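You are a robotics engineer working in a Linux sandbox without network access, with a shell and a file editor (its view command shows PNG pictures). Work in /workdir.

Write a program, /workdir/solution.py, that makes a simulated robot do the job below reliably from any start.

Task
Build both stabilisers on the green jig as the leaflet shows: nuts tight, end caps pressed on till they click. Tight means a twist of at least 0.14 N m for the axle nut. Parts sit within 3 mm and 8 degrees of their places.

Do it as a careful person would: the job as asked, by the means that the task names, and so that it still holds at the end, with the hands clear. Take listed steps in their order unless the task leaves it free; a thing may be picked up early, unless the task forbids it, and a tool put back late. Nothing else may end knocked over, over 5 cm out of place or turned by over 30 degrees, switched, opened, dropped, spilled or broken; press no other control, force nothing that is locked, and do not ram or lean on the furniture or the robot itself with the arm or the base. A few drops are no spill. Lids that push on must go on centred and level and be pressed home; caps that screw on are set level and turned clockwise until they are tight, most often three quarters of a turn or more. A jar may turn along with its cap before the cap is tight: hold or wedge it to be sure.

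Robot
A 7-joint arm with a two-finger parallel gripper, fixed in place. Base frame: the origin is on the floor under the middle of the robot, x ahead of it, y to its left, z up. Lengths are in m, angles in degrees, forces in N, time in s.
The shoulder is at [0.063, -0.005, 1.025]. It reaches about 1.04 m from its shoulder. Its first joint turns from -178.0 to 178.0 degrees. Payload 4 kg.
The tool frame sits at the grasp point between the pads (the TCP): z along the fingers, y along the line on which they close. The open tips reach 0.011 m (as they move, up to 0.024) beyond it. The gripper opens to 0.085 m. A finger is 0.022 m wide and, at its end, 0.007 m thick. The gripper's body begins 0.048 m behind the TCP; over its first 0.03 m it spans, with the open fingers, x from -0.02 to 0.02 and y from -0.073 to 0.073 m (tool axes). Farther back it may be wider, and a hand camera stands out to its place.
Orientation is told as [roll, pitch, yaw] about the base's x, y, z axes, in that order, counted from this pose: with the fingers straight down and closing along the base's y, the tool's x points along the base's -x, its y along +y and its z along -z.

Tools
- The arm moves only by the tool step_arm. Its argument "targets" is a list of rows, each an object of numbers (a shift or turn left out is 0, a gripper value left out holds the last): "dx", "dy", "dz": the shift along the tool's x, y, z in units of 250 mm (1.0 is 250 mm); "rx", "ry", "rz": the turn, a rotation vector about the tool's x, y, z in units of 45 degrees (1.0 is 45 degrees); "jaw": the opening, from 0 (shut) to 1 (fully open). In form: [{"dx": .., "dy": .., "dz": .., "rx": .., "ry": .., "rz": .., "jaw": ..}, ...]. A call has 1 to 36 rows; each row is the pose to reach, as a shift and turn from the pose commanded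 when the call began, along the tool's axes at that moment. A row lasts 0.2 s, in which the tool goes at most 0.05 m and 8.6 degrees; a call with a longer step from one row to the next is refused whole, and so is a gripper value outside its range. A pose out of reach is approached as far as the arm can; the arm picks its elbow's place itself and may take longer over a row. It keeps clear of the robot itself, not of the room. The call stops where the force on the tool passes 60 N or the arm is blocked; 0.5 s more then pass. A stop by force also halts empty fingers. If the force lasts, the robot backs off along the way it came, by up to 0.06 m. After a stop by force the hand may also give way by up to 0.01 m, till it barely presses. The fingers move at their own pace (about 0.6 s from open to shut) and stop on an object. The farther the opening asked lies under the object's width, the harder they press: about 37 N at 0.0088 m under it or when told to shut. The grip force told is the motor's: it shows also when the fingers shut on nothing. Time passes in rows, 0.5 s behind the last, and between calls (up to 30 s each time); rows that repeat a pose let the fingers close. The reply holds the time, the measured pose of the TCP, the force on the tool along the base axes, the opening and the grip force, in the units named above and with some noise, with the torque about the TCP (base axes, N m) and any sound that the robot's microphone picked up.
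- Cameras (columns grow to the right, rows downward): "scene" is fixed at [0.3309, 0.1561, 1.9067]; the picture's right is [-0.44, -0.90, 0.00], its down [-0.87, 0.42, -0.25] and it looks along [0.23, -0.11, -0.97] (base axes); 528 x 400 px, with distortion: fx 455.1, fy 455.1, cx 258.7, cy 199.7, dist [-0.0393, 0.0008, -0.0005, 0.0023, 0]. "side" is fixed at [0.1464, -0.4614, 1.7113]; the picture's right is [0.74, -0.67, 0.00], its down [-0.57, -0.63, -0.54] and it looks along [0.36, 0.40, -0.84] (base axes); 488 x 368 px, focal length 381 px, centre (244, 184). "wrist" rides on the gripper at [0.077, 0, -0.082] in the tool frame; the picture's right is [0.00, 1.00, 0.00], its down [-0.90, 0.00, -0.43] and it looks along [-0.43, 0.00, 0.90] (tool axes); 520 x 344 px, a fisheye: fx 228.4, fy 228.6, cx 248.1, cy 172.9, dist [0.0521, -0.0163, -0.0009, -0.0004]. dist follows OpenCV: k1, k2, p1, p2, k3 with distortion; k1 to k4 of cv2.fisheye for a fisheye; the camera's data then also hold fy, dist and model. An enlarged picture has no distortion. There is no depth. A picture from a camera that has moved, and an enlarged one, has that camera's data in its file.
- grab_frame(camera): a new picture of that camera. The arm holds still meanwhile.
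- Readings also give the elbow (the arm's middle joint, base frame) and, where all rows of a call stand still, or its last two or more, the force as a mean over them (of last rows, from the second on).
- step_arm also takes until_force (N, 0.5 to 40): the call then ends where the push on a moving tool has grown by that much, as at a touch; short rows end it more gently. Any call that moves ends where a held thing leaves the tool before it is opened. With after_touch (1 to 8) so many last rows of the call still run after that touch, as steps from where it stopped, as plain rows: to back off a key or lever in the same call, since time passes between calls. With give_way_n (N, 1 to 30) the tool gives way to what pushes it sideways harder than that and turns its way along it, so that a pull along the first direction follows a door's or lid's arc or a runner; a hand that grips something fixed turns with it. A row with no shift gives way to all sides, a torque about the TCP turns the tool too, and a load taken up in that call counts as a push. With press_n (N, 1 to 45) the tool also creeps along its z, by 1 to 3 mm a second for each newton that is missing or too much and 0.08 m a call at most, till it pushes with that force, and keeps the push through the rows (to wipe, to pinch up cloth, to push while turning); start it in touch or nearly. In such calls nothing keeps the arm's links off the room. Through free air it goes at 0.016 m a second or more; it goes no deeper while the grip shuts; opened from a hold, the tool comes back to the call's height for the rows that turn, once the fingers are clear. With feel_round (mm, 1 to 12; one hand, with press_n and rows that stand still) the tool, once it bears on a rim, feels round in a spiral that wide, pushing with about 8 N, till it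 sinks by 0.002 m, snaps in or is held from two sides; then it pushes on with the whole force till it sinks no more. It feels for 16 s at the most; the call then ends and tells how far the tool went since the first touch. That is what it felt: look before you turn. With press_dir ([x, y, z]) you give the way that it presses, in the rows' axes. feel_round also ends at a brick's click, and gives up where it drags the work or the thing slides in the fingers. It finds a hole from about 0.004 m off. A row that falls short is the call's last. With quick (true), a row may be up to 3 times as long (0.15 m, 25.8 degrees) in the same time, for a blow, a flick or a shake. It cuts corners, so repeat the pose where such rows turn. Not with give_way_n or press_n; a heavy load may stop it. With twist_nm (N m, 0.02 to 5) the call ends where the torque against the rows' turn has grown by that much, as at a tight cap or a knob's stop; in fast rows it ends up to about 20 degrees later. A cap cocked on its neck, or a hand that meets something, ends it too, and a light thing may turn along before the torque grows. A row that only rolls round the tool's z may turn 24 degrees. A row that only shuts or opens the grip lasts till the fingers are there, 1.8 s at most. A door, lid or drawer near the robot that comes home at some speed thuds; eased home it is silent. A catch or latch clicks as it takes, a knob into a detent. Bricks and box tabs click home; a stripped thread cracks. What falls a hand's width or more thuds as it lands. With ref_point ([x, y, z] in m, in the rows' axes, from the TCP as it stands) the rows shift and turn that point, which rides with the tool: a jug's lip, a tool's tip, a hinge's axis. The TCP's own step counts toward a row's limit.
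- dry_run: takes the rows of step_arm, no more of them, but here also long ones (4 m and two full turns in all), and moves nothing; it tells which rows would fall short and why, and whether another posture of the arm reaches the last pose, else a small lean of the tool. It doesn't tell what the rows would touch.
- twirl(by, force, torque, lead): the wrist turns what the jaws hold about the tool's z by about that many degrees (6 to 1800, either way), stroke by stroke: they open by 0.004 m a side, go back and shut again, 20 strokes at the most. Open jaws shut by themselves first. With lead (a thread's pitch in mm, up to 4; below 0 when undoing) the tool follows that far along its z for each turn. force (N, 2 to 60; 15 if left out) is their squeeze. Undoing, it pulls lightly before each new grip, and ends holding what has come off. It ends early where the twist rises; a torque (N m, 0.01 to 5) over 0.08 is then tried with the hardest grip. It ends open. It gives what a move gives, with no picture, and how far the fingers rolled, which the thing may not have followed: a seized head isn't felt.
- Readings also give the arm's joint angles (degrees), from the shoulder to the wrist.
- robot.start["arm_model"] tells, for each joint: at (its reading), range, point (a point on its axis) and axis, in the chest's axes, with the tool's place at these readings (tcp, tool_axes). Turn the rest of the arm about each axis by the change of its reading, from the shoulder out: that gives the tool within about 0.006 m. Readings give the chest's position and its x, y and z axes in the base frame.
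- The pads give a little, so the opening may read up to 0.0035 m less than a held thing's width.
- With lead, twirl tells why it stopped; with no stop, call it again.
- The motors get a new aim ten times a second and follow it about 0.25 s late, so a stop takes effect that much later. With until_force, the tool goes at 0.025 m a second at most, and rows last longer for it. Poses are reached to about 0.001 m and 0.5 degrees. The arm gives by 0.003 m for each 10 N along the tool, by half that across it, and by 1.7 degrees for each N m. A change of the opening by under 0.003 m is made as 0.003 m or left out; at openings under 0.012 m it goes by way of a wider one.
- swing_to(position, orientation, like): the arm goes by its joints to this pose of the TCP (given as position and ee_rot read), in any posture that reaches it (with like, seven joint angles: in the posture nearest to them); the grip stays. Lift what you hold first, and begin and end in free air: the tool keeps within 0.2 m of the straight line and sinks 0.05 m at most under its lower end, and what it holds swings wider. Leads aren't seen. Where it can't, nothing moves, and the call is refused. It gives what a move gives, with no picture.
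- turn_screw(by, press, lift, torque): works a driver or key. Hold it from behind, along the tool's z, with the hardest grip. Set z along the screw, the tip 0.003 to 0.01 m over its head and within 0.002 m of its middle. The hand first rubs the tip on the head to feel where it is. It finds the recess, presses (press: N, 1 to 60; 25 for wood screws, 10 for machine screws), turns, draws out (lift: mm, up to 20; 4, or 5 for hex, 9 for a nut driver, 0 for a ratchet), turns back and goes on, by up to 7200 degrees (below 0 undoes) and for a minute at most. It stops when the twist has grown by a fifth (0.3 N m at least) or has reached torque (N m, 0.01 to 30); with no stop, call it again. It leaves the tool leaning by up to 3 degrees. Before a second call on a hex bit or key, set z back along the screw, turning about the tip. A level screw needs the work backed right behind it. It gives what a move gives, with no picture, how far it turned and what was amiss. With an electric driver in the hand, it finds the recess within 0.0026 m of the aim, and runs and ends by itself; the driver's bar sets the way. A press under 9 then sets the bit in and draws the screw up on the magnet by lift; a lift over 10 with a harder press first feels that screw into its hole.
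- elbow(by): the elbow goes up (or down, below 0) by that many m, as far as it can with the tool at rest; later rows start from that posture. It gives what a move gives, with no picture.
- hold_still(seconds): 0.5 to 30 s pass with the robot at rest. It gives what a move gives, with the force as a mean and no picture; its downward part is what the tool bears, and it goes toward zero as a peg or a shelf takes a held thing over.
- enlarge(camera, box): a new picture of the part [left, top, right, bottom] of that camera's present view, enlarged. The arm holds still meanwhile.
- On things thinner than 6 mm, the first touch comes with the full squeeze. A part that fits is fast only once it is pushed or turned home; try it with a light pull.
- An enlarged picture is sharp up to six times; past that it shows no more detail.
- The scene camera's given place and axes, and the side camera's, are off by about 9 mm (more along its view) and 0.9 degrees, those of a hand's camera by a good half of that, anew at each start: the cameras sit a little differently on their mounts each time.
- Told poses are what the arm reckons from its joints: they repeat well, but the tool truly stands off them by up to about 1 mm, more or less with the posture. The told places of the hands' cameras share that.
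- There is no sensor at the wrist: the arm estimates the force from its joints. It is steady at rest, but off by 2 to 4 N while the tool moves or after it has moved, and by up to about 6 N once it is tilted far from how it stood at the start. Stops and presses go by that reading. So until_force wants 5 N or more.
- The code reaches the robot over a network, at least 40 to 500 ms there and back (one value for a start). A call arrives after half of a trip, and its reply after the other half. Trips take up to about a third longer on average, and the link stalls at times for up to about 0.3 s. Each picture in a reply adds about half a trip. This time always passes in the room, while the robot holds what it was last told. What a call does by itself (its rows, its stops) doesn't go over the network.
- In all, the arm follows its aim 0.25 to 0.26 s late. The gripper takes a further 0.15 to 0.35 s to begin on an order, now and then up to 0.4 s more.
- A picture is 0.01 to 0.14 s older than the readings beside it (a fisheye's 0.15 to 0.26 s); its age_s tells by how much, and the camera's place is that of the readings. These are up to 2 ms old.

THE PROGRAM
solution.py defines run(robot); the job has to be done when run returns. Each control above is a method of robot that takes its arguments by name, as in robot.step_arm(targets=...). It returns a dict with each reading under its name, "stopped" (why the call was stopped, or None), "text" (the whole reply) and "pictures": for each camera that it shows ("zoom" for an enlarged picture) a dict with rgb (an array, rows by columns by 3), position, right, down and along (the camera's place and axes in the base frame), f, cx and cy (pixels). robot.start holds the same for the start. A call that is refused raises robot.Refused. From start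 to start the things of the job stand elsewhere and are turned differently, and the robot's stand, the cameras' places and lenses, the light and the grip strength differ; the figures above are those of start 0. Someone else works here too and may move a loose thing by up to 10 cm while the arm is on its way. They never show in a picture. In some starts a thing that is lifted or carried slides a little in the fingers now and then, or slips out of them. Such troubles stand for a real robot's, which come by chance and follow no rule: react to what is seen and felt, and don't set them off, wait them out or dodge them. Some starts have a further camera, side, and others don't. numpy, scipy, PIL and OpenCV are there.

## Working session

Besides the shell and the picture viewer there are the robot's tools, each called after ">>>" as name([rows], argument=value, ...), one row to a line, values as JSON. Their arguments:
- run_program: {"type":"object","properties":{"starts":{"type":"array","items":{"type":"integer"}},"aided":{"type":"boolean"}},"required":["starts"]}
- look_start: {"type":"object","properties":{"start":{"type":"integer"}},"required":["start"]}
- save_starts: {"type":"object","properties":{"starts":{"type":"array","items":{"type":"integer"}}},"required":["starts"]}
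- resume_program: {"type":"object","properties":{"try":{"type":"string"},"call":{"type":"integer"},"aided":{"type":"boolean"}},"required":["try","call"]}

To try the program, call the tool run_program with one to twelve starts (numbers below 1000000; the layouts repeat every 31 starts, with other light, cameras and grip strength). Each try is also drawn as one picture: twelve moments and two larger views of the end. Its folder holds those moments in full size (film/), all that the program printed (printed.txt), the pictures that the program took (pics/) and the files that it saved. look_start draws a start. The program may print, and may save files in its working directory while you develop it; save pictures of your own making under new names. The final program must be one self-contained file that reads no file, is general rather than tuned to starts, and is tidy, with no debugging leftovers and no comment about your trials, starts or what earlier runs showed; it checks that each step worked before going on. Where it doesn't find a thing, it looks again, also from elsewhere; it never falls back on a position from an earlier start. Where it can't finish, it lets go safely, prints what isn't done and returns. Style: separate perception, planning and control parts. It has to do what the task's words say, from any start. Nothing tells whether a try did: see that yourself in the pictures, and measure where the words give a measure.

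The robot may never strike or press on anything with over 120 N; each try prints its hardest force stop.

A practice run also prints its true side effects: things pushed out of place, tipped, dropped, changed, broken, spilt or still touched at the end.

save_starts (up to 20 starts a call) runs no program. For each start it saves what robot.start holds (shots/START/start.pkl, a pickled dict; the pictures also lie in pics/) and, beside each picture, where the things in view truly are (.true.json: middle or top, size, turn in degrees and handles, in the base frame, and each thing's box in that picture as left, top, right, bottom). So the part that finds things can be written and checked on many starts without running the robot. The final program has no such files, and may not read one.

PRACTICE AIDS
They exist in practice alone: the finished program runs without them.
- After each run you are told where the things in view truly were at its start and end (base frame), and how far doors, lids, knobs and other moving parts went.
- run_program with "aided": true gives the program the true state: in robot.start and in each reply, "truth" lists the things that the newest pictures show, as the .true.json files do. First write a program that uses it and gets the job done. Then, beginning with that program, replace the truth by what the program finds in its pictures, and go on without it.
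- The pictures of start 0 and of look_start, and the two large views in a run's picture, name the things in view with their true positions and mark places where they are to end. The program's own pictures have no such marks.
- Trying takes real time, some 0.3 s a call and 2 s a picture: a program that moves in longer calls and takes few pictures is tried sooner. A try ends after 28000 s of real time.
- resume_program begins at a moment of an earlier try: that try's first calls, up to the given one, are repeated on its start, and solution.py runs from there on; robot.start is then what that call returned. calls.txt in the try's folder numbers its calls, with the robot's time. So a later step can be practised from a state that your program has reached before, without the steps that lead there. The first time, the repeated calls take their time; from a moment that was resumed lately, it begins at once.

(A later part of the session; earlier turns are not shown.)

```bash
cd /workdir; sed -n 1101,1600p solution.py
```

```text
class Terrain:
    """A height map of the bench and all that stands on it, in 1 mm cells round the jig."""
    CORNER, SIZE = np.array([-850, -550]), np.array([1700, 1000])

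    def __init__(self, jig, points):
        self._to_cells = shift(*-self.CORNER, jig[2, 3]) @ inverse(jig)
        heights = np.full(self.SIZE, jig[2, 3] - PLATE_HEIGHT, np.float32)
        np.maximum.at(heights, self._cells(points), points[:, 2].astype(np.float32))
        self._maps = {0: cv2.morphologyEx(heights, cv2.MORPH_CLOSE, np.ones((3, 3), np.uint8))}

    def _cells(self, points):
        return tuple(np.clip(np.round(placed(self._to_cells, points)[:, :2]).astype(int), 0, self.SIZE - 1).T)

    def heights(self, points, margin):
        """The greatest height within margin of each point; the least, if margin is negative."""
        if margin not in self._maps:
            spread = cv2.dilate if margin > 0 else cv2.erode
            self._maps[margin] = spread(self._maps[0], np.ones((2 * abs(margin) + 1,) * 2, np.uint8))
        return self._maps[margin][self._cells(points)]

    def gap(self, points, margin):
        """How far the points could sink before one comes within margin beside something."""
        return (points[:, 2] - self.heights(points, margin)).min()


@dataclass
class Grasp:
    kind: Kind
    tool: np.ndarray  # the tool's pose
    part: np.ndarray  # the part's pose in the tool's frame
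    width: float  # the part's width between the pads
    opening: float  # the jaws' opening on the way in
    least: float  # the narrowest opening at which they can still be holding the part

    @property
    def closing(self):
        """The opening to ask of the jaws. A hard squeeze would shoot a slipping cap out over its dome."""
        return self.least - 1.5 if self.kind is CAP else 0.0

    @property
    def lean(self):
        """The lean that the hand has when the part stands upright."""
        return heading(-self.part[[2, 0], 2])

    @property
    def is_across(self):
        """Whether the jaws close across the part's axis."""
        return abs(self.part[1, 2]) < 0.2

    def allows_fitting(self, tolerance=2.0):
        least, most = self.kind.leans
        return self.is_across and least - tolerance < self.lean < most + tolerance


def leaning(yaw, lean):
    """The tool pointing down with its camera towards yaw; a positive lean lowers the camera."""
    return turn("z", yaw + 180) @ POINTING_DOWN @ turn("y", -lean)


def cheapest(options, surcharge, limit=np.inf):
    """Of (cost, option) pairs, the best once surcharge(option) = (cost, result) is added."""
    best = None
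    for cost, option in sorted(options, key=first):
        if cost >= limit:
            break
        extra, result = surcharge(option)
        if cost + extra < limit:
            limit, best = cost + extra, result
    return limit, best


class Planner:
    """Chooses viewpoints, grasps, places and routes."""
    LIFT = 110.0  # the rise that has to be within reach above every grasp
    HEADROOM = 105.0  # long routes stay this far above the bench, for things that are not known
    LANE = -160.0  # loads are kept behind this y of the jig's frame, away from the bench's front edge
    CLUTTER_HEIGHT = 40.0
    LEANS = (-62.0, 37.0)  # how far the hand can lean close to the bench

    def __init__(self, reach, scene):
        self.reach, self.scene = reach, scene
        self.bumps = []  # poses that the tool could not get to, because it touched something
        self.layings = []  # poses at which the tool has laid a part on its side; none is used twice

    def _clutter(self):
        """The height map of the things that have no model."""
        return Terrain(self.scene.jig, self.scene.clutter + (self.CLUTTER_HEIGHT - PLATE_HEIGHT) * UP)

    def viewpoint(self, mount, point, distance, roll=0.0, lean=-20.0):
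        """A tool pose from which the camera sees the point, as near to roll and lean as can be."""
        options = []
        for extra_roll, extra_lean in itertools.product(range(-90, 91, 15), range(-45, 31, 5)):
            axes = leaning(self.reach.bearing(point) + roll + extra_roll, lean + extra_lean)
            pose = shift(*(point - placed(axes @ mount @ turn("x", 8), (0, 0, distance)))) @ axes
            options.append((abs(extra_roll) / 5 + abs(extra_lean) / 2, pose))
        terrain = self.scene.terrain()

        def check(tool):
            free = self.hand_gap(terrain, tool, FULL_OPENING, FULL_OPENING, margin=8) > 10
            return self.reach.strain(tool) if free else np.inf, tool

        return cheapest(options, check)[1]

    def _inboard(self, poses, held):
        """These poses, bent away from the bench's edge as far as the arm reaches."""
        jig, middle = self.scene.jig, placed(held.part, held.kind.shape.middle)
        ys = np.array([placed(inverse(jig) @ pose, middle)[1] for pose in poses])
        for lane in self.LANE - np.arange(0, 100, 25):
            bent = [shift(*max(lane - y, 0) * jig[:3, 1]) @ pose for y, pose in zip(ys, poses)]
            if all(y >= lane or self._strain(pose) < np.inf for y, pose in zip(ys, bent)):
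                ends = [np.linspace(poses[end], bent[end], int(max(lane - ys[end], 0) / 15) + 2) for end in (0, -1)]
                return [*ends[0], *bent[1:-1], *ends[1][::-1]]
        return poses

    def route(self, start, last_joint, goal, held):
        """Poses on the way from start to goal, as low as the hand and its load can safely go."""
        a, b = self.reach.coordinates(start), self.reach.coordinates(goal)
        a[5] = last_joint + wrapped(a[5] - last_joint)
        count = int(max(norm(goal[:3, 3] - start[:3, 3]) / 15, np.abs(b - a)[3:].max() / 5)) + 2
        poses = [self.reach.pose_at(coordinates) for coordinates in np.linspace(a, b, count)]
        if self.scene.jig is None:
            return poses
        if held:
            poses = self._inboard(poses, held)
        terrain = self.scene.terrain()
        width = int(round((held.width if held else FULL_OPENING) / 5) * 5)
        load = placed(held.part, held.kind.shape.hull[::10]) if held else np.zeros((0, 3))
        body = np.vstack([finger_shape(width, width).hull[::3], hand_shape(width).hull, load])
        clearance = held.kind.clearance if held else 25
        floor = self.scene.bench + self.HEADROOM * min(norm((goal - start)[:2, 3]) / 100, 1)
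        heights = []
        for pose in poses:
            points = placed(pose, body)
            gap = min(terrain.gap(points, 18) - clearance, points[:, 2].min() - floor)
            heights.append(pose[2, 3] - min(gap, 0))
        heights = np.minimum(np.maximum.accumulate(heights), np.maximum.accumulate(heights[::-1])[::-1])
        return [raised(pose, height - pose[2, 3]) for pose, height in zip(poses, heights)] + [goal]

    @staticmethod
    def hand_gap(terrain, tool, width, opening, margin=1):
        """How far the hand could sink from this pose without touching anything."""
        width, opening = int(round(width)), int(round(opening))
        return min(terrain.gap(placed(tool, finger_shape(width, opening).hull), margin),
                   terrain.gap(placed(tool, hand_shape(opening).hull), margin + 5) - 4)

    def _crowding(self, terrain, tool, width, opening):
        """Infinite where the hand would touch something, else a charge for near things."""
        for margin, charge in ((1, np.inf), (3, 6.0), (8, 2.0)):
            if self.hand_gap(terrain, tool, width, opening, margin) < 0.6:
                return charge
        return 0.0

    @staticmethod
    def _pad_places(kind, lean):
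        """Where the middle of the part's grip line may lie on the pads, from the middle of their
        ends. Each place is charged for how poorly the pads would cover that line, and for how far
        they would stand out below the part."""
        half = np.subtract(*kind.grip) / 2
        line = placed(inverse(leaning(90, lean)), along((0, *-half), (0, *half), 0.5))
        deepest = max(np.abs(line[:, 2]).max(), 5)
        places = []
        for across, bite in itertools.product((0, -3, 3, -6, 6, -8, 8, -14, 14), np.arange(deepest, -3, -1)):
            cover = np.clip((bite - line[:, 2]) / 3, 0, 1) * np.clip(10 - np.abs(line[:, 0] + across), 0, 1)
            lowest = placed(leaning(90, lean), [(-across - 11, 0, bite), (-across + 11, 0, bite)])[:, 2].min()
            below = max(-lowest - np.mean(kind.grip, axis=0)[1], 0) * (not kind.leans[0] <= lean <= kind.leans[1])
            if cover.mean() > 0.15 and (kind is not WHEEL or lowest > half[1] - 0.5):
                places.append((20 * (1 - cover.mean()) + abs(across) / 2 + below, (across, bite)))
        return places

    def _effort(self, tool):
        """A charge for how awkward it is to grasp with the finger tips at this pose."""
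        tilt, skew = angle_between(tool[:3, 2], -UP), abs(90 - angle_between(tool[:3, 1], UP))
        if tilt > 66 or skew > 14:
            return np.inf
        return self._strain(tool @ shift(z=-15)) + tilt / 4 + skew / 2

    def _strain(self, tool):
        return max(self.reach.strain(tool), self.reach.strain(raised(tool, self.LIFT)))

    def _surplus(self, lean):
        """How much more this lean is than the hand can undo when it sets the part down."""
        return lean - np.clip(lean, *self.LEANS)

    def _stagings(self, kind, lean):
        """How often a part held with this lean has to be set down before it can be fitted."""
        if kind.leans[0] <= lean <= kind.leans[1]:
            return 0
        return 1 + np.searchsorted([kind.steadiness, 105], abs(self._surplus(lean)))

    def _side_grips(self, kind, pose):
        """The ways to take the part across its axis: (cost, (part, attitude, widths, pad places))."""
        upright = tilt_of(pose) < 30
        widths = kind.width, 2 * kind.shape.high[1] if kind is NUT and not upright else kind.width
        if kind is BRACKET:
            yaws = [90]
        elif kind is NUT and upright:
            yaws = range(30, 360, 60)
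        else:
            yaws = heading(pose[2, :2]) + np.arange(0, 360, 15 if upright else 10)
        for lean in range(-45, kind.leans[1] + 1, 5) if kind in (WHEEL, BRACKET) else range(-180, 180, 5):
            detour = 60 * self._stagings(kind, lean) + min(abs(self._surplus(lean)), 20) + abs(lean) / 4
            places = self._pad_places(kind, lean)
            for yaw in yaws:
                attitude = pose @ shift(0, *np.mean(kind.grip, axis=0)) @ leaning(yaw, lean)
                yield detour + self._effort(attitude), (pose, attitude, widths, places)

    def _rough_grips(self, part):
        """The ways to take a lying part by its ends or askew, which only serves to get it out of a corner."""
        kind, axis = part.kind, heading(part.pose[:3, 2])
        points = placed(part.pose, kind.shape.hull)
        places = [(abs(across) + 3 * (5 - bite), (across, bite))
                  for across in (0, -4, 4) for bite in np.arange(5, 2 - kind.width / 2, -1)]
        yaws = [yaw for yaw in range(0, 360, 10) if abs(wrapped(yaw, 90)) <= 20]
        for yaw, lean, skew in itertools.product(yaws, range(-50, 31, 5), range(-12, 13, 3)):
            attitude = shift(*part.middle) @ leaning(axis + yaw, lean) @ turn("x", skew)
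            widths = min(kind.width, kind.height), np.ptp(points @ attitude[:3, 1])
            cost = 2 * abs(wrapped(yaw, 90)) + self._effort(attitude)
            deep = [(charge, place) for charge, place in places if place[1] >= 2 or yaw % 180 == 90]
            yield cost, (part.pose, attitude, widths, deep)

    def grasp(self, part):
        """The best grasp of a loose part, or None."""
        kind, terrain, clutter = part.kind, self.scene.terrain(part), self._clutter()

        def risk(tool, opening):
            points = placed(tool, finger_shape(int(opening), int(opening)).hull[::3])
            nearness = sum(max(1 - norm((tool - bump) * (30, 30, 30, 1)) / 12, 0) for bump in self.bumps)
            return 40 * np.sqrt(np.mean(points[:, 2] < clutter.heights(points, 8))) + 30 * nearness

        def settle(grip):
            pose, attitude, (least, width), places = grip

            def check(choice):
                (across, bite), spare = choice
                tool = attitude @ shift(-across, 0, bite - tip_reach(width))
                grasp = Grasp(kind, tool, inverse(tool) @ pose, width, width + spare, least - 3)
                charge = self._crowding(terrain, tool, width, grasp.opening)
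                return charge + risk(tool, grasp.opening) if charge < np.inf else charge, grasp

            if self.hand_gap(terrain, attitude @ shift(z=-tip_reach(width)), width, width + 8) < -40:
                return np.inf, None
            return cheapest([(cost + (16 - spare) / 2, (place, spare)) for cost, place in places for spare in (16, 8)],
                            check)

        grips = list(self._side_grips(kind, part.pose))
        if kind.reversible:
            grips += self._side_grips(kind, part.pose @ shift(z=kind.height) @ turn("x", 180))
        grasp = cheapest(grips, settle)[1]
        if grasp is None and kind.is_small and abs(tilt_of(part.pose) - 90) < 10:
            grasp = cheapest(self._rough_grips(part), settle)[1]
        return grasp

    def _pushers(self, part, way):
        """The ways to set the finger tips behind the part: (cost, (tool, opening)). Shut fingers
        push together. Of open ones that are held askew, the lower one gets into narrow gaps."""
        points = placed(part.pose, part.kind.shape.hull)
        ground, height = points[:, 2].min(), np.ptp(points[:, 2])
        behind = part.middle + (((points - part.middle) @ way).min() - 3) * way
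        hands = [(0, 0), (0, -20), (0, 20), (int(FULL_OPENING), -12), (int(FULL_OPENING), 12)]
        for yaw, lean, (opening, skew) in itertools.product(range(0, 360, 90), range(-45, 31, 15), hands):
            attitude = leaning(heading(way) + yaw, lean) @ turn("x", skew)
            fingers = placed(attitude, finger_shape(opening, opening).hull)
            for lift in (1.0, min(0.6 * height, 7.0)):
                tips = fingers[fingers[:, 2] < fingers[:, 2].min() + height - lift]
                front = (tips @ way).max()
                nose = tips[tips @ way > front - 3].mean(0)
                offset = behind - nose - (front - nose @ way) * way
                tool = shift(*offset[:2], ground + lift - tips[:, 2].min()) @ attitude
                yield self._strain(tool) + abs(lean) / 8 + abs(skew) / 4 + lift + 3 * (yaw % 180 == 0), (tool, opening)

    def push(self, part):
        """How to slide a hemmed-in part to where it can be grasped: the tool's poses at both ends
        and the jaws' opening; or None."""
        scene = self.scene
        terrain, points = scene.terrain(part), placed(part.pose, part.kind.shape.hull)

        def check(move):
            steps = [shift(*step) for step in np.linspace(0, move, int(norm(move) / 8) + 2)]

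            def crowding(pusher):
                tool, opening = pusher
                free = all(self.hand_gap(terrain, step @ tool, opening, opening) > 0.6 for step in steps)
                return self._strain(steps[-1] @ tool) if free else np.inf, (tool, steps[-1] @ tool, opening)

            safe = points[:, 2].min() > scene.bench + 8 or min(norm(scene.spots - part.middle - move, axis=1)) < 35
            if not safe or any(terrain.gap(placed(step, points), -2) < -2 for step in steps):
                return np.inf, None
            cost, push = cheapest(self._pushers(part, unit(move)), crowding)
            outcomes = (Part(part.kind, shift(*share * move) @ part.pose) for share in (0.6, 0.85))
            return cost / 4 if push and all(map(self.grasp, outcomes)) else np.inf, push

        ways = [(scene.jig @ turn("z", yaw))[:3, 0] for yaw in range(0, 360, 15)]
        return cheapest([(length, length * way) for length in (30, 50, 75, 110) for way in ways], check)[1]

    def delivery(self, grasp, seat):
        """The tool's best pose with the part on its seat, or None."""
        terrain = self.scene.terrain()

        def check(tool):
            shortfall = -self.hand_gap(terrain, tool, grasp.width + 5, grasp.width + 12)
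            return self._strain(tool) + max(shortfall, 0), tool

        yaws = range(0, 360, grasp.kind.period or 10)
        return cheapest([(0, seat @ turn("z", yaw) @ inverse(grasp.part)) for yaw in yaws], check)[1]

    def _free_spots(self, terrain):
        """The level places with a little room round them."""
        spots = self.scene.spots
        tops = terrain.heights(spots, 20)
        return np.c_[spots[:, :2], tops][tops < terrain.heights(spots, -20) + 1]

    def _has_room(self, terrain, clutter, points):
        """Whether the ground under these points is bare, and level bench or board under most of them."""
        top = max(terrain.heights(points, 12).max(), clutter.heights(points, 25).max())
        inner = 0.65 * points + 0.35 * points.mean(0)
        return (top < terrain.heights(inner, -10).min() + 1
                and cdist(inner[:, :2], self.scene.spots[:, :2]).min(1).max() < 25)

    def _settled(self, kind, pose):
        """The part as it comes to rest from this pose, if it can then be taken with a better grasp."""
        lying = tilt_of(pose) > 60
        axis = unit(pose[:3, 2] * (1, 1, 0) - 0.14 * (kind is BOLT) * UP) if lying else UP  # a bolt's tip sinks
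        middle = kind.shape.middle
        part = Part(kind, frame(swing(pose[:3, 2], axis) @ pose[:3, :3], placed(pose, middle)) @ shift(*-middle))
        part.pose = raised(part.pose, -self.scene.terrain().gap(placed(part.pose, kind.shape.hull), 0))
        again = self.grasp(part)
        return part if again and again.is_across and self._stagings(kind, round(again.lean)) <= lying else None

    def _set_down_as(self, grasp, attitude):
        """Like set_down, for the tool in this attitude turned about the vertical."""
        shape, terrain, clutter = grasp.kind.shape, self.scene.terrain(), self._clutter()
        foot = np.r_[placed(attitude @ grasp.part, shape.middle)[:2],
                     placed(attitude @ grasp.part, shape.hull)[:, 2].min()]
        tools = [shift(*spot) @ turn("z", yaw) @ shift(*-foot) @ attitude
                 for spot in self._free_spots(terrain) for yaw in range(0, 360, 20)]
        ends = np.array([grasp.tool[:2, 3], self.scene.jig[:2, 3]])
        options = [(self._strain(tool) + norm(tool[:2, 3] - ends, axis=1).sum() / 60, tool) for tool in tools]
        spent = list(self.layings)

        def check(tool):
            if any(angle_between(other[:3, 1], tool[:3, 1]) < 25 and norm((other - tool)[:3, 3]) < 80
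                   for other in spent):
                return np.inf, None
            if not self._has_room(terrain, clutter, placed(tool @ grasp.part, shape.hull[::10])):
                return np.inf, None
            gap = min(self.hand_gap(ground, tool, grasp.width, grasp.width + 14, 4) for ground in (terrain, clutter))
            fall = max(1 - gap, 0)
            return 3 * fall if fall < 12 else np.inf, (tool, fall)

        for _ in range(25):
            tool, fall = cheapest(options, check)[1] or (None, 0)
            if tool is None:
                break
            if part := self._settled(grasp.kind, tool @ grasp.part):
                return raised(tool, fall), part
            spent.append(tool)
        return None

    def set_down(self, grasp):
        """The tool's pose for leaving the part on a free spot, upright if the hand can lean that
        far and else on its side, and the part as it will then lie; or None."""
        kind, upright = grasp.kind, inverse(grasp.part)
        attitudes = []
        if grasp.is_across and abs(self._surplus(grasp.lean)) <= kind.steadiness:
            attitudes += [upright @ turn("y", tip) for tip in
                          (self._surplus(grasp.lean), np.clip(grasp.lean, -kind.steadiness, kind.steadiness))]
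        if kind not in (WHEEL, BRACKET):
            attitudes.append(min((leaning(0, lean) for lean in np.arange(*self.LEANS, 3)),
                                 key=lambda tool: abs(tilt_of(tool @ grasp.part) - 90) + 20 * tool[2, 2]))
        return next(filter(None, (self._set_down_as(grasp, attitude) for attitude in attitudes)), None)


# ======================================================================================
# Control: the arm and its camera
# ======================================================================================

class Arm:
    """Moves the tool and keeps its latest readings."""

    def __init__(self, robot):
        self.robot = robot
        self.clicks = 0
        self.offsets = np.zeros(7)  # of the joints from their readings
        self._read(robot.start)
        self._commanded = self.told

    @property
    def bias(self):
        """How the tool truly stands off its told pose in the present posture."""
        return small_motion(self.sensitivity @ self.offsets)

    @property
    def pose(self):
        return self.told @ self.bias

    @property
    def aim(self):
        return self._commanded @ self.bias

    def _read(self, reply):
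        self.told = frame(Rotation.from_euler("xyz", reply["ee_rot"], degrees=True).as_matrix(),
                          1000 * np.array(reply["position"])) @ POINTING_DOWN
        self.opening = 1000 * reply["grip_width"]
        self.force = np.array(reply["wrist_force"])
        self.joints = np.array(reply["joint angles"])
        self.sensitivity = joint_sensitivity(self.robot.start["arm_model"], self.joints)
        self.stopped = reply["stopped"] or ""
        self.clicks += any(line.startswith("heard") and "snap" in line for line in reply["text"].splitlines())
        self.settled = False

    def _send(self, poses, opening=None, touching=False, **options):
        """One row for each pose. Tells whether the arm went all the way. Rows count from the pose
        last commanded, which is not told: it is kept track of, and corrected in free air."""
        poses = np.array(poses) @ inverse(self.bias)
        for start in range(0, len(poses), 36):
            rows = []
            for pose in poses[start:start + 36]:
                values = motion_values(inverse(self._commanded) @ pose) / [250, 250, 250, 45, 45, 45]
                rows.append(dict(zip(("dx", "dy", "dz", "rx", "ry", "rz"), values.tolist())))
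                if opening is not None:
                    rows[-1]["jaw"] = float(np.clip(opening / FULL_OPENING, 0, 1))
            self._read(self.robot.step_arm(targets=rows, **options))
            error = motion_values(inverse(pose) @ self.told)
            trust = 1 if self.stopped else 0 if touching else 1 if norm(error) > 1.3 else 0.5
            self._commanded = pose @ small_motion(trust * error)
            if self.stopped or norm(error) > 8:
                return False
        return True

    def _call(self, control, **arguments):
        """Use one of the robot's controls that chooses by itself where the tool ends."""
        self._read(control(**arguments))
        self._commanded = self.told

    def follow(self, path, step=40.0, turn_step=8.0, rest=0, **options):
        """Go through the poses of the path in rows no longer than step and turn_step."""
        path = [self.aim, *path]
        legs = [motion_values(inverse(a) @ b) for a, b in zip(path, path[1:])]
        marks = np.cumsum([0] + [max(norm(leg[:3]) / step, norm(leg[3:]) / turn_step, 1e-6) for leg in legs])
        poses = []
        for mark in np.linspace(0, marks[-1], int(np.ceil(marks[-1])) + 1)[1:]:
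            leg = min(np.searchsorted(marks, mark), len(legs)) - 1
            poses.append(path[leg] @ small_motion(legs[leg] * (mark - marks[leg]) / (marks[leg + 1] - marks[leg])))
        return self._send(poses + poses[-1:] * rest, **options)

    def move(self, goal, **options):
        return self.follow([goal], **options)

    def rise(self, height, **options):
        return self.move(raised(self.aim, height), **options)

    def ease(self, goal, **options):
        """Go to the goal slowly, and stop at a touch. The joints' friction can pass for one, so a
        stop well short of the goal counts only if it comes again."""
        for _ in range(2):
            if self.move(goal, until_force=8, **options):
                return True
            if not self.stopped or norm((goal - self.pose)[:3, 3]) < 4 or norm(self.force) > 7:
                break
        return False

    def set_jaws(self, opening):
        self._send([self.aim], opening, touching=True)

    def wiggle(self, pivot, radii, twist):
        """Go twice round, spiralling from one radius to the other and twisting to and fro about the pivot."""
        start = self.aim
        self._send([shift(*pivot) @ shift(radius * np.cos(phase), radius * np.sin(phase))
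                    @ turn("z", twist * np.sin(1.5 * phase)) @ shift(*-pivot) @ start
                    for phase, radius in np.linspace((0, radii[0]), (4 * np.pi, radii[1]), 24)] + [start] * 2,
                   touching=True)

    def dab(self, goal, lift):
        """Lift off, go over the goal and lower the tool onto it."""
        self.follow([raised(self.aim, lift), raised(goal, lift)], step=3)
        self.move(goal, step=1.1, rest=1, touching=True)

    def press(self, force):
        self._call(self.robot.step_arm, targets=[{"dz": 0.0}] * 12, press_n=force)

    def twirl(self, angle, torque):
        """Screw on what is between the jaws. Tells whether the twist rose to this torque."""
        self._call(self.robot.twirl, by=angle, lead=THREAD_LEAD, torque=torque)
        return "torque asked for" in self.stopped

    def raise_elbow(self):
        self._call(self.robot.elbow, by=0.3)

    def swing_to(self, pose, like):
        angles = Rotation.from_matrix((pose @ inverse(POINTING_DOWN))[:3, :3]).as_euler("xyz", degrees=True)
        self._call(self.robot.swing_to, position=(pose[:3, 3] / 1000).tolist(), orientation=angles.tolist(),
                   like=[float(angle) for angle in like])

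    def settle(self):
        if not self.settled:
            self._read(self.robot.hold_still(seconds=0.5))
            self.settled = True


class Camera:
```

```bash
cd /workdir; sed -n 1601,1950p solution.py
```

```text
    """The hand camera. Its given place is off by a correction that has to be measured."""

    def __init__(self, robot, arm):
        self.robot, self.arm = robot, arm
        self.lens = robot.start["pictures"]["wrist"]
        self.given_mount = inverse(arm.told) @ self._given_pose(self.lens)
        self.correction = np.eye(4)
        self.gains = np.ones(3, np.float32)
        self.pictures = 0

    @staticmethod
    def _given_pose(picture):
        axes = np.array([picture["right"], picture["down"], picture["along"]]).T
        return frame(Rotation.from_matrix(axes).as_matrix(), 1000 * np.array(picture["position"]))

    @property
    def mount(self):
        return self.given_mount @ self.correction

    def _box(self, point, radius):
        """The part of the fisheye picture that holds a ball of this radius round the point."""
        local = placed(inverse(self.arm.pose @ self.mount), point)
        half = max(radius * norm(local) / local[2] ** 2, 0.29)
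        corners = local[:2] / local[2] + half * np.array([(-1, -1), (1, -1), (1, 1), (-1, 1)])
        angle = np.arctan(norm(corners, axis=1, keepdims=True))
        bent = angle * np.polyval([*self.lens["dist"][::-1], 1], angle ** 2)
        pixels = (self.lens["cx"], self.lens["cy"]) + self.lens["f"] * bent * unit(corners)
        pixels = np.sort(np.clip(pixels, 0, self.lens["rgb"].shape[1::-1]), axis=0)
        return [int(round(value)) for value in (*pixels[1], *pixels[2])]

    def look(self, point, radius):
        self.arm.settle()
        picture = self.robot.enlarge(camera="wrist", box=self._box(point, radius))["pictures"]["zoom"]
        given = self._given_pose(picture)
        self.pictures += 1
        if self.pictures <= 10:
            change = motion_values(inverse(self.arm.told @ self.given_mount) @ given)
            self.given_mount = self.given_mount @ small_motion(change / self.pictures)
        tool, opening = given @ inverse(self.given_mount) @ self.arm.bias, int(round(self.arm.opening))
        return View(np.asarray(picture["rgb"]) * self.gains, tool @ self.mount, picture["f"],
                    (picture["cx"] - 0.5, picture["cy"] - 0.5), tool, [(finger_shape(opening, opening), tool)])


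# ======================================================================================
# Control: getting about and looking round
# ======================================================================================

class Mishap(Exception):
    """Something went wrong that another try may mend."""


class GiveUp(Exception):
    """The job cannot be finished."""


class Cell:
    """The arm, its camera and what is known of the scene, with the ways to get about and look round."""
    BEARINGS = (5, 50, -30, 75, 28, -65, -12)  # in which the jig is looked for
    # For each survey: how far it goes to each side, its rows in the jig's frame, and the hand's lean.
    SURVEYS = [(540, (-180, 10), -15), (450, (-200, -20, 160), -40), (600, (-170, 20), 10)]

    def __init__(self, robot):
        self.arm = Arm(robot)
        self.camera = Camera(robot, self.arm)
        self.scene = Scene()
        self.reach = Reach(robot.start)
        self.planner = Planner(self.reach, self.scene)
        self.bearings = itertools.cycle(self.BEARINGS)
        self.held = None  # the grasp of the part in the fingers
        self.lost_at = None  # where a part was last known to be before it went missing
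        self.losses = 0  # how often that has happened in this step
        self.setbacks = Mishap, robot.Refused, ValueError, cv2.error  # the last two from fits that break down

    def check_hold(self):
        if self.held and self.arm.opening < self.held.least:
            name, self.held, self.lost_at = self.held.kind.name, None, self.arm.pose[:3, 3]
            raise Mishap(f"the {name} slipped out of the fingers")

    def travel(self, goal):
        arm, held = self.arm, self.held
        if goal is None:
            raise Mishap("a pose is out of reach")
        if abs(arm.joints[2]) > 50:
            arm.raise_elbow()
        for _ in range(3):
            path = self.planner.route(arm.aim, arm.joints[-1], goal, held)
            arrived = arm.follow(path, step=30 if held else 45, opening=None if held else FULL_OPENING)
            self.check_hold()
            if arrived:
                return
            self.unwind()
        raise Mishap("the arm was held up on its way")

    def unwind(self):
        """Go up to a high place in the arm's plainest posture."""
        arm, reach = self.arm, self.reach
        arm.rise(max(reach.shoulder[2] - 30 - arm.aim[2, 3], 1))
        bearing = min(reach.bearing(arm.pose[:3, 3]), *reach.MAST_BEARINGS)
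        arm.swing_to(reach.pose_at((bearing, 400, 310, 0, -25, 0)), like=(bearing, 14, 0, 94, 0, 47, 0))
        self.check_hold()

    def view_from(self, point, distance, roll=0.0, lean=-20.0):
        self.travel(self.planner.viewpoint(self.camera.mount, point, distance, roll, lean))

    def find_jig(self):
        """Look round for the jig, then measure it again from right in front of it."""
        scene, camera = self.scene, self.camera
        self.unwind()
        for bearing in itertools.islice(self.bearings, len(self.BEARINGS)):
            self.travel(self.reach.pose_at((bearing, 400, 330, 0, -32, 0)))
            scene.jig = find_jig(camera.look(placed(self.arm.pose @ camera.mount, (0, -20, 400)), 500))
            if scene.jig is not None:
                self.view_from(scene.jig[:3, 3], 420)
                scene.jig = find_jig(camera.look(scene.jig[:3, 3], 270))
            if scene.jig is not None:
                return
        raise GiveUp("the jig was not found")

    def sight_sockets(self):
        sockets, sightings = [self.scene.jig @ shift(x, y) for x, y in SOCKETS], []
        for number, distance, roll, lean in [(0, 200, 80, 0), (0, 200, 0, -30), (0, 280, -80, -10),
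                                             (1, 200, -80, 0), (1, 280, 0, 0), (1, 200, 80, -25)]:
            self.view_from(sockets[number][:3, 3], distance, roll, lean)
            for seen in (number,) if roll else (0, 1):
                view = self.camera.look(sockets[seen][:3, 3], 40)
                pose = slide([view], SOCKET, sockets[seen], 24, 1)[1]
                share, pose = refine([view], SOCKET, pose, (9, 9, 9, 1, 1, 5), reach=2)
                if share > 0.5:
                    sightings.append(Sighting(view, seen, pose, self.arm.sensitivity))
        return sightings

    def calibrate(self):
        """Measure the sockets, the joints' offsets, the camera's true place and its colour cast."""
        scene, camera = self.scene, self.camera
        for _ in range(3):
            self.find_jig()
            sightings = self.sight_sockets()
            if len(sightings) < 5:
                continue
            correction, offsets, sockets, misfit = calibrate(sightings)
            if misfit > 0.3:
                continue
            self.arm.offsets += offsets
            camera.correction, camera.gains = camera.correction @ correction, camera.gains * white_balance(sightings)
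            scene.jig = np.mean(sockets, axis=0) @ shift(y=-SOCKETS[0][1])
            scene.stations = [Station(name, socket, raised(socket, TIP_HEIGHT))
                              for name, socket in zip(STATION_NAMES, sockets)]
            if len(sightings) >= 7:
                return
        raise GiveUp("the jig's sockets could not be measured")

    def photograph(self, x, ys, lean=-15.0):
        """Pictures of the bench at these places in the jig's frame, from one viewpoint."""
        jig = self.scene.jig
        points = placed(jig, [(x, y, -PLATE_HEIGHT) for y in ys])
        middle = points.mean(0)
        self.view_from(middle, 400, wrapped(heading(jig[:3, 1]) - self.reach.bearing(middle)), lean)
        return [self.camera.look(point, 130) for point in points]

    def take_stock(self, views):
        """Find afresh the loose parts that these views should show."""
        scene = self.scene

        def in_view(part):
            points = placed(part.pose, part.kind.shape.hull[::20])
            return np.any([view.shows(view.project(points)) for view in views], axis=0).mean() > 0.9

        scene.loose = [part for part in scene.loose if not in_view(part)]
        scene.loose += find_parts(views, scene)

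    def survey(self, attempt=0):
        """Look over the whole bench; each further attempt does so from other viewpoints."""
        scene = self.scene
        start, ys, lean = self.SURVEYS[attempt]
        views = [view for x in np.linspace(start, -start, 7) for view in self.photograph(x, ys, lean)]
        if attempt == 0 or len(scene.boards) < 2:
            scene.boards = list(filter(None, (find_board(views, scene.jig, side) for side in (-1, 1))))
            scene.spots, scene.clutter = chart(views, scene.jig)
        self.take_stock(views)

    def choose(self, kind, station):
        """A loose part of this kind from the station's side of the jig; it is searched for if need be."""
        scene = self.scene
        if self.lost_at is not None:
            self.losses += 1
            if self.losses % 2 == 0:  # more than this part may have been moved, or it may be hidden
                self.survey((self.losses // 2 - 1) % len(self.SURVEYS))
            (x, y, _), self.lost_at = placed(inverse(scene.jig), self.lost_at), None
            self.take_stock(self.photograph(x, (y - 50, y + 50)))
        for attempt in range(len(self.SURVEYS)):
            if scene.missing()[kind]:
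                self.survey(attempt)
        parts = [part for part in scene.loose if part.kind is kind]
        if not parts:
            raise GiveUp(f"no loose {kind.name} was found")
        kit = placed(scene.jig, placed(inverse(scene.jig), station.socket[:3, 3]) * (4, 1, 1))
        return min(parts, key=lambda part: norm(part.middle - kit))


# ======================================================================================
# Control: handling the parts
# ======================================================================================

class Handler(Cell):
    """Picks parts up and sets them down."""

    def look_at(self, part):
        return self.camera.look(part.middle, part.kind.shape.radius + 15)

    def dismiss(self, part):
        """Forget a part that is not to be had, so that its kind is searched for anew."""
        self.scene.loose = [other for other in self.scene.loose if other is not part]
        self.scene.phantoms.append(part)
        self.lost_at = part.middle

    def examine(self, part):
        """Measure the part from the side and then from above its grasp, where the hand stays.
        Tells whether it lies about as was thought."""
        scene, planner, shape = self.scene, self.planner, part.kind.shape
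        grasp = planner.grasp(part)
        roll = self.reach.coordinates(grasp.tool)[5] if grasp else 0
        side = planner.viewpoint(self.camera.mount, part.middle, 190 + shape.radius, roll - np.copysign(70, roll), 0)
        if side is None:
            self.dismiss(part)
            raise Mishap(f"what looks like a {part.kind.name} is out of reach")
        self.travel(side)
        views = [self.look_at(part)]
        if grasp:
            gap = planner.hand_gap(scene.terrain(), grasp.tool, FULL_OPENING, FULL_OPENING, margin=18)
            self.travel(raised(grasp.tool, max(55 + 0.6 * shape.radius, 26 - gap)))
        else:
            self.view_from(part.middle, 190 + shape.radius)
        views.append(self.look_at(part))
        scene.loose.remove(part)
        for view in views:
            view.screens += [(other.kind.shape, other.pose) for other in scene.parts
                             if norm(other.middle - part.middle) < 2 * other.kind.shape.radius]
        fit = pinpoint(views, part)
        if fit.score < SURE:
            others = find_parts(views, scene, {part.kind: 1})
            fit = max([fit] + [pinpoint(views, other) for other in others], key=score_of)
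        if fit.score < DOUBTFUL:
            self.dismiss(part)
            raise Mishap(f"the {part.kind.name} is no longer where it was seen")
        alike = norm(fit.middle - part.middle) < 15 and angle_between(fit.pose[:3, 2], part.pose[:3, 2]) < 25
        part.pose = fit.pose
        scene.loose = [other for other in scene.loose if not part.coincides_with(other)] + [part]
        return alike

    def make_room(self, part):
        """Move the part's nearest loose neighbour out of the way, or else push the part into the open."""
        arm, planner = self.arm, self.planner
        neighbours = [other for other in self.scene.loose if other is not part
                      and norm(other.middle - part.middle) < other.kind.shape.radius + 45 and planner.grasp(other)]
        if neighbours:
            self.pick(min(neighbours, key=lambda other: norm(other.middle - part.middle)))
            self.set_down()
        elif push := planner.push(part):
            start, end, opening = push
            self.travel(raised(start, 55))
            arm.move(raised(start, 55), opening=opening, rest=3)
            if arm.ease(start):
                arm.ease(end)
            arm.rise(55, step=15)

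    def pick(self, part):
        arm, name = self.arm, part.kind.name
        for _ in range(3):
            if self.examine(part):
                break
        grasp = self.planner.grasp(part)
        if grasp is None:
            self.make_room(part)
            self.lost_at = part.middle
            raise Mishap(f"the fingers have no room round the {name}")
        above = raised(grasp.tool, max(arm.aim[2, 3] - grasp.tool[2, 3], 55))
        if norm(motion_values(inverse(arm.aim) @ above)) > 8:
            self.travel(above)
        arm.move(above, opening=grasp.opening, rest=3)
        if arm.ease(raised(grasp.tool, 12)):
            arm.ease(grasp.tool)
        if arm.stopped:
            self.planner.bumps.append(grasp.tool)
            arm.rise(1)
        if arm.pose[2, 3] < grasp.tool[2, 3] + 3.5:
            arm.set_jaws(grasp.closing)
        if not grasp.least < arm.opening < grasp.width + 3:
            self.lost_at = part.middle
            self.let_go(grasp.opening)
            raise Mishap(f"the fingers missed the {name}")
        # The pads centre the part between them, but it keeps its place along them.
        grasp.part = small_motion(motion_values(inverse(arm.pose) @ grasp.tool) * (1, 0, 1, 0, 1, 0)) @ grasp.part
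        self.held = grasp
        self.scene.loose.remove(part)
        arm.rise(30, step=10)
        self.check_hold()

    def measure_hold(self, also=()):
        """See how the held part sits in the fingers. Gives the view, which takes in these points too."""
        held, shape = self.held, self.held.kind.shape
        points = np.array([placed(self.arm.pose @ held.part, shape.middle), *also])
        views = [self.camera.look(points.mean(0), shape.radius + 16)]
        self.check_hold()
        fit = find_held(views[0], held.kind, views[0].tool @ held.part)
        if held.kind is BOLT:
            views.append(self.camera.look(fit.pose[:3, 3], 15))
            fit.pose = turned_to_head(views[1:], fit.pose)
        if fit.score > DOUBTFUL:
            held.part = inverse(views[0].tool) @ fit.pose
        views[-1].screens.append((shape, fit.pose))
        return views[-1]

    def let_go(self, opening):
        self.arm.set_jaws(opening)
        self.held = None
        self.arm.rise(60, step=15)

    def set_down(self):
        """Leave the held part on a free spot, from where it can be taken with a better grasp."""
        for last in (False, True):
            tool, part = self.planner.set_down(self.held) or (None, None)
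            if tool is None:
                raise GiveUp(f"there is no place to set the {self.held.kind.name} down")
            self.travel(raised(tool, self.held.kind.clearance + 5))
            if not last:
                self.measure_hold()
        if not self.arm.ease(raised(tool, -0.5), touching=True):
            self.check_hold()
            self.arm.rise(1)
        self.let_go(self.held.width + 14)
        self.scene.loose.append(part)
        if tilt_of(part.pose) > 60:
            self.planner.layings.append(tool)

    def stand_down(self):
        """Empty the hand, as gently as can still be done, and lift it clear."""
        with contextlib.suppress(GiveUp, *self.setbacks):
            if self.held:
                self.set_down()
        if self.held:
            self.arm.ease(raised(self.arm.aim, self.scene.bench - self.arm.aim[2, 3]))
            self.let_go(self.held.opening)
        self.arm.rise(80)


class Builder(Handler):
    """Fits parts on the jig."""

    def fetch(self, kind, station):
        """Get a part of this kind into the fingers in such a way that it can be fitted."""
```

```bash
cd /workdir; sed -n '1951,$p' solution.py
```

```text
        part = self.choose(kind, station)
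        for _ in range(4):
            self.pick(part)
            if self.held.allows_fitting():
                return
            self.set_down()
            part = self.scene.loose[-1]
        raise Mishap(f"the {kind.name} could not be stood upright")

    def track_tip(self, station, view, reach):
        """Measure the top of the station's bolt, which has some play."""
        pose = slide([view], BOLT_TIP, station.tip, reach, 0.4)[1]
        share, pose = refine([view], BOLT_TIP, pose, (2, 2, 0, 0, 0, 0))
        if share > 0.3 and norm((pose - station.socket)[:2, 3]) < 3:
            station.tip = pose

    def hover(self, station, height, rim):
        """Hold the part above the station and measure both. Gives the tool's pose for the seated part."""
        kind = self.held.kind

        def delivery():
            tool = self.planner.delivery(self.held, station.seat(height))
            if tool is None:
                raise Mishap(f"the {kind.name} cannot be fitted as it is held")
            return tool

        tool = delivery()
        seat = tool @ self.held.part
        self.travel(raised(tool, rim - height + kind.clearance))
        view = self.measure_hold([station.tip[:3, 3]] if kind.is_small else ())
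        if not self.held.allows_fitting(12):
            raise Mishap(f"the {kind.name} has swivelled in the fingers")
        if kind is BOLT:
            share, socket = refine([view], SOCKET, station.socket, (1, 1, 0, 0, 0, 0))
            if share > 0.5:
                station.tip = raised(socket, TIP_HEIGHT)
        elif kind is not WHEEL:
            self.track_tip(station, view, 0.8)
        if kind in (BOLT, BRACKET):
            axes = seat[:3, :3]
        else:
            axes = levelled(tool @ self.held.part)[:3, :3]
        return frame(axes, station.seat(height)[:3, 3]) @ inverse(self.held.part)

    def searches(self, at_rim, past):
        """Ever wider moves by which the held part may find its way past a rim that it bears on."""
        arm, kind = self.arm, self.held.kind
        if kind is WHEEL:  # wiggles would drag the loose bush along
            offsets = [placed(turn("z", 137.5 * count), (0.4 * np.sqrt(count), 0, 0)) for count in range(2, 16)]
            return [functools.partial(arm.dab, shift(*offset) @ past, 6.5) for offset in offsets]
        radii = (0.5, 0.8, 1.4, 2.0, 0.5) if kind is BOLT else (0.4, 1.1, 1.8, 2.5)
        twists = {BOLT: (3, 6, 6, 8), BRACKET: (0.7, 1.2, 2)}.get(kind, itertools.repeat(0))
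        return [functools.partial(arm.wiggle, (at_rim @ self.held.part)[:3, 3], pair, twist)
                for pair, twist in zip(itertools.pairwise(radii), twists)]

    def enter(self, at_rim):
        """Take the part just past a rim. Tells whether it went in."""
        arm, past = self.arm, raised(at_rim, -4.5)

        def is_in():
            self.check_hold()
            return arm.pose[2, 3] < past[2, 3] + 1.1

        for height in (9, 2):
            if arm.aim[2, 3] > at_rim[2, 3] + height and not arm.ease(raised(at_rim, height)):
                self.check_hold()
                if arm.pose[2, 3] > at_rim[2, 3] + 4:
                    return False
        arm.move(past, step=1.1, rest=1, touching=True)
        for search in self.searches(at_rim, past):
            if not is_in():
                search()
        return is_in()

    def lower(self, seated, rim):
        """Take the part on down, as far as it goes and the fingers have room. Tells whether it got
        well past the rim, which lies this high above its seat."""
        arm, width = self.arm, self.held.width
        gap = self.planner.hand_gap(self.scene.terrain(), seated, width + 5, width + 12)
        if arm.ease(raised(seated, np.clip(1 - gap, 0, rim - 4.5)), touching=True):
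            return True
        to_go = arm.pose[2, 3] - seated[2, 3]
        arm.rise(0.5, touching=True)
        self.check_hold()
        return to_go < max(0.8 * rim - 3.5, 3.5)

    def place(self, station, height):
        """Put the held part on the station's bolt, or the bolt into its socket."""
        arm, held = self.arm, self.held
        rims = {BOLT: [SOCKET_HEIGHT], WHEEL: [TIP_HEIGHT, height + BUSH.height],
                BRACKET: [TIP_HEIGHT, PIN_TOP - BRACKET_RISE]}.get(held.kind, [TIP_HEIGHT])
        for _ in range(3):
            tool = self.hover(station, height, rims[0])
            arm.move(raised(tool, max(rims[0] - height + 20, arm.aim[2, 3] - tool[2, 3] - 10)), step=10)
            if all(self.enter(raised(tool, rim - height)) for rim in rims) and self.lower(tool, rims[-1] - height):
                self.let_go(held.width + 12)
                return
            arm.move(raised(tool, rims[0] - height + 30), step=5)
        raise Mishap(f"the {held.kind.name} would not go on")

    def over_bolt(self, station, height, yaws=range(0, 360, 20)):
        """The easiest pose with the tool pointing down the bolt and its TCP this high above the plate."""
        poses = [shift(*station.seat(height)[:3, 3]) @ leaning(yaw, 0) for yaw in yaws]
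        return min(poses, key=self.reach.strain)

    def inspect(self, kind, height, station):
        """Look at the station. Gives the part on it and how far that stands above its seat."""
        seat = station.seat(height)
        self.travel(self.over_bolt(station, TIP_HEIGHT + 50 + 0.5 * kind.shape.radius))
        points = np.array([placed(seat, kind.shape.middle), station.tip[:3, 3]])
        view = self.camera.look(points.mean(0), kind.shape.radius + 0.3 * norm(points[1] - points[0]) + 8)
        if kind is not CAP:
            self.track_tip(station, view, 3)
        if kind is not BOLT:
            view.screens.append((BOLT.shape, station.seat(TIP_HEIGHT - BOLT.height)))
        part = find_on_bolt(view, kind, seat, (SOCKET_HEIGHT if kind is BOLT else TIP_HEIGHT - height) + 2)
        proud = part.pose[2, 3] - seat[2, 3]
        if part.score < 0.38:
            part = find_cocked(view, kind, station.tip)
            if part.score < SURE:
                station.served, self.lost_at = False, seat[:3, 3] if self.lost_at is None else self.lost_at
                raise Mishap(f"the {kind.name} is not on the jig")
        elif proud < {BUSH: 9, NUT: 15, CAP: 9}.get(kind, 4.5):
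            return part, proud
        station.served = False
        self.scene.loose.append(part)
        raise Mishap(f"the {kind.name} is stuck above its seat")

    def run_down(self, nut, height, station, torque):
        """Screw the nut down and tighten it. Tells whether the twist rose to this torque."""
        arm = self.arm
        flats = heading(nut.pose[:3, 0]) + np.arange(30, 360, 60)
        grip = self.over_bolt(station, height + tip_reach(NUT.width) + 2.5, flats)
        to_go = nut.pose[2, 3] - station.seat(height)[2, 3]

        def twirl(lift, angle, limit):
            arm.ease(frame(swing(arm.aim[:3, 2], -UP) @ arm.aim[:3, :3], grip[:3, 3] + np.clip(lift, 0, 4) * UP))
            return arm.twirl(angle, limit)

        self.travel(raised(grip, 45))
        arm.set_jaws(NUT.width + 12)
        for count in range(4):
            snug = twirl(to_go - 3.5 * count - 1, 1800, torque)
            if arm.stopped:
                break
        for _ in range(2 * snug):
            twirl(0, 30, FINAL_TORQUE)
        self.let_go(NUT.width + 12)
        return snug

    def tighten(self, nut, height, station):
        for torque in SNUG_TORQUES:
            snug = self.run_down(nut, height, station, torque)
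            nut, proud = self.inspect(NUT, height, station)
            if snug and proud < 4:
                return
        raise GiveUp(f"the {station.name} nut could not be tightened")

    def click(self, height, station):
        """Press the cap home with the shut fingers."""
        arm = self.arm
        for force in (28, 36, 44):
            home = self.over_bolt(station, height + CAP.height + tip_reach(0))
            self.travel(raised(home, 35))
            arm.set_jaws(0)
            arm.ease(raised(home, -1))
            arm.press(force)
            arm.rise(35, step=15)
            self.inspect(CAP, height, station)
            if arm.clicks:
                return
        raise GiveUp(f"the {station.name} cap did not click home")

    def fit(self, kind, height, station):
        if not station.served:
            self.fetch(kind, station)
            station.served, self.arm.clicks = True, 0
            self.place(station, height)
        part, _ = self.inspect(kind, height, station)
        if kind is NUT:
            self.tighten(part, height, station)
        elif kind is CAP:
            self.click(height, station)
        self.scene.fitted.append(Part(kind, station.seat(height)))
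        station.served, self.lost_at, self.losses = False, None, 0


# ======================================================================================
# The job
# ======================================================================================

def persist(builder, action, *arguments, tries=15):
    """Do the action, beginning it again after each setback."""
    for _ in range(tries):
        try:
            if builder.held:
                builder.set_down()
            return action(*arguments)
        except builder.setbacks as setback:
            print(f"Trying again: {setback}.")
    raise GiveUp("too many tries went wrong")


def run(robot):
    builder = Builder(robot)
    todo = [(kind, height, number) for kind, height in STEPS for number in range(len(SOCKETS))]
    try:
        persist(builder, builder.calibrate)
        persist(builder, builder.survey)
        while todo:
            kind, height, number = todo[0]
            persist(builder, builder.fit, kind, height, builder.scene.stations[number])
            todo.pop(0)
        print("Both stabilisers are built.")
    except GiveUp as reason:
        print(f"Stopped, because {reason}.")
        print("Not done:", ", ".join(f"{STATION_NAMES[number]} {kind.name}" for kind, _, number in todo))
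    builder.stand_down()
```

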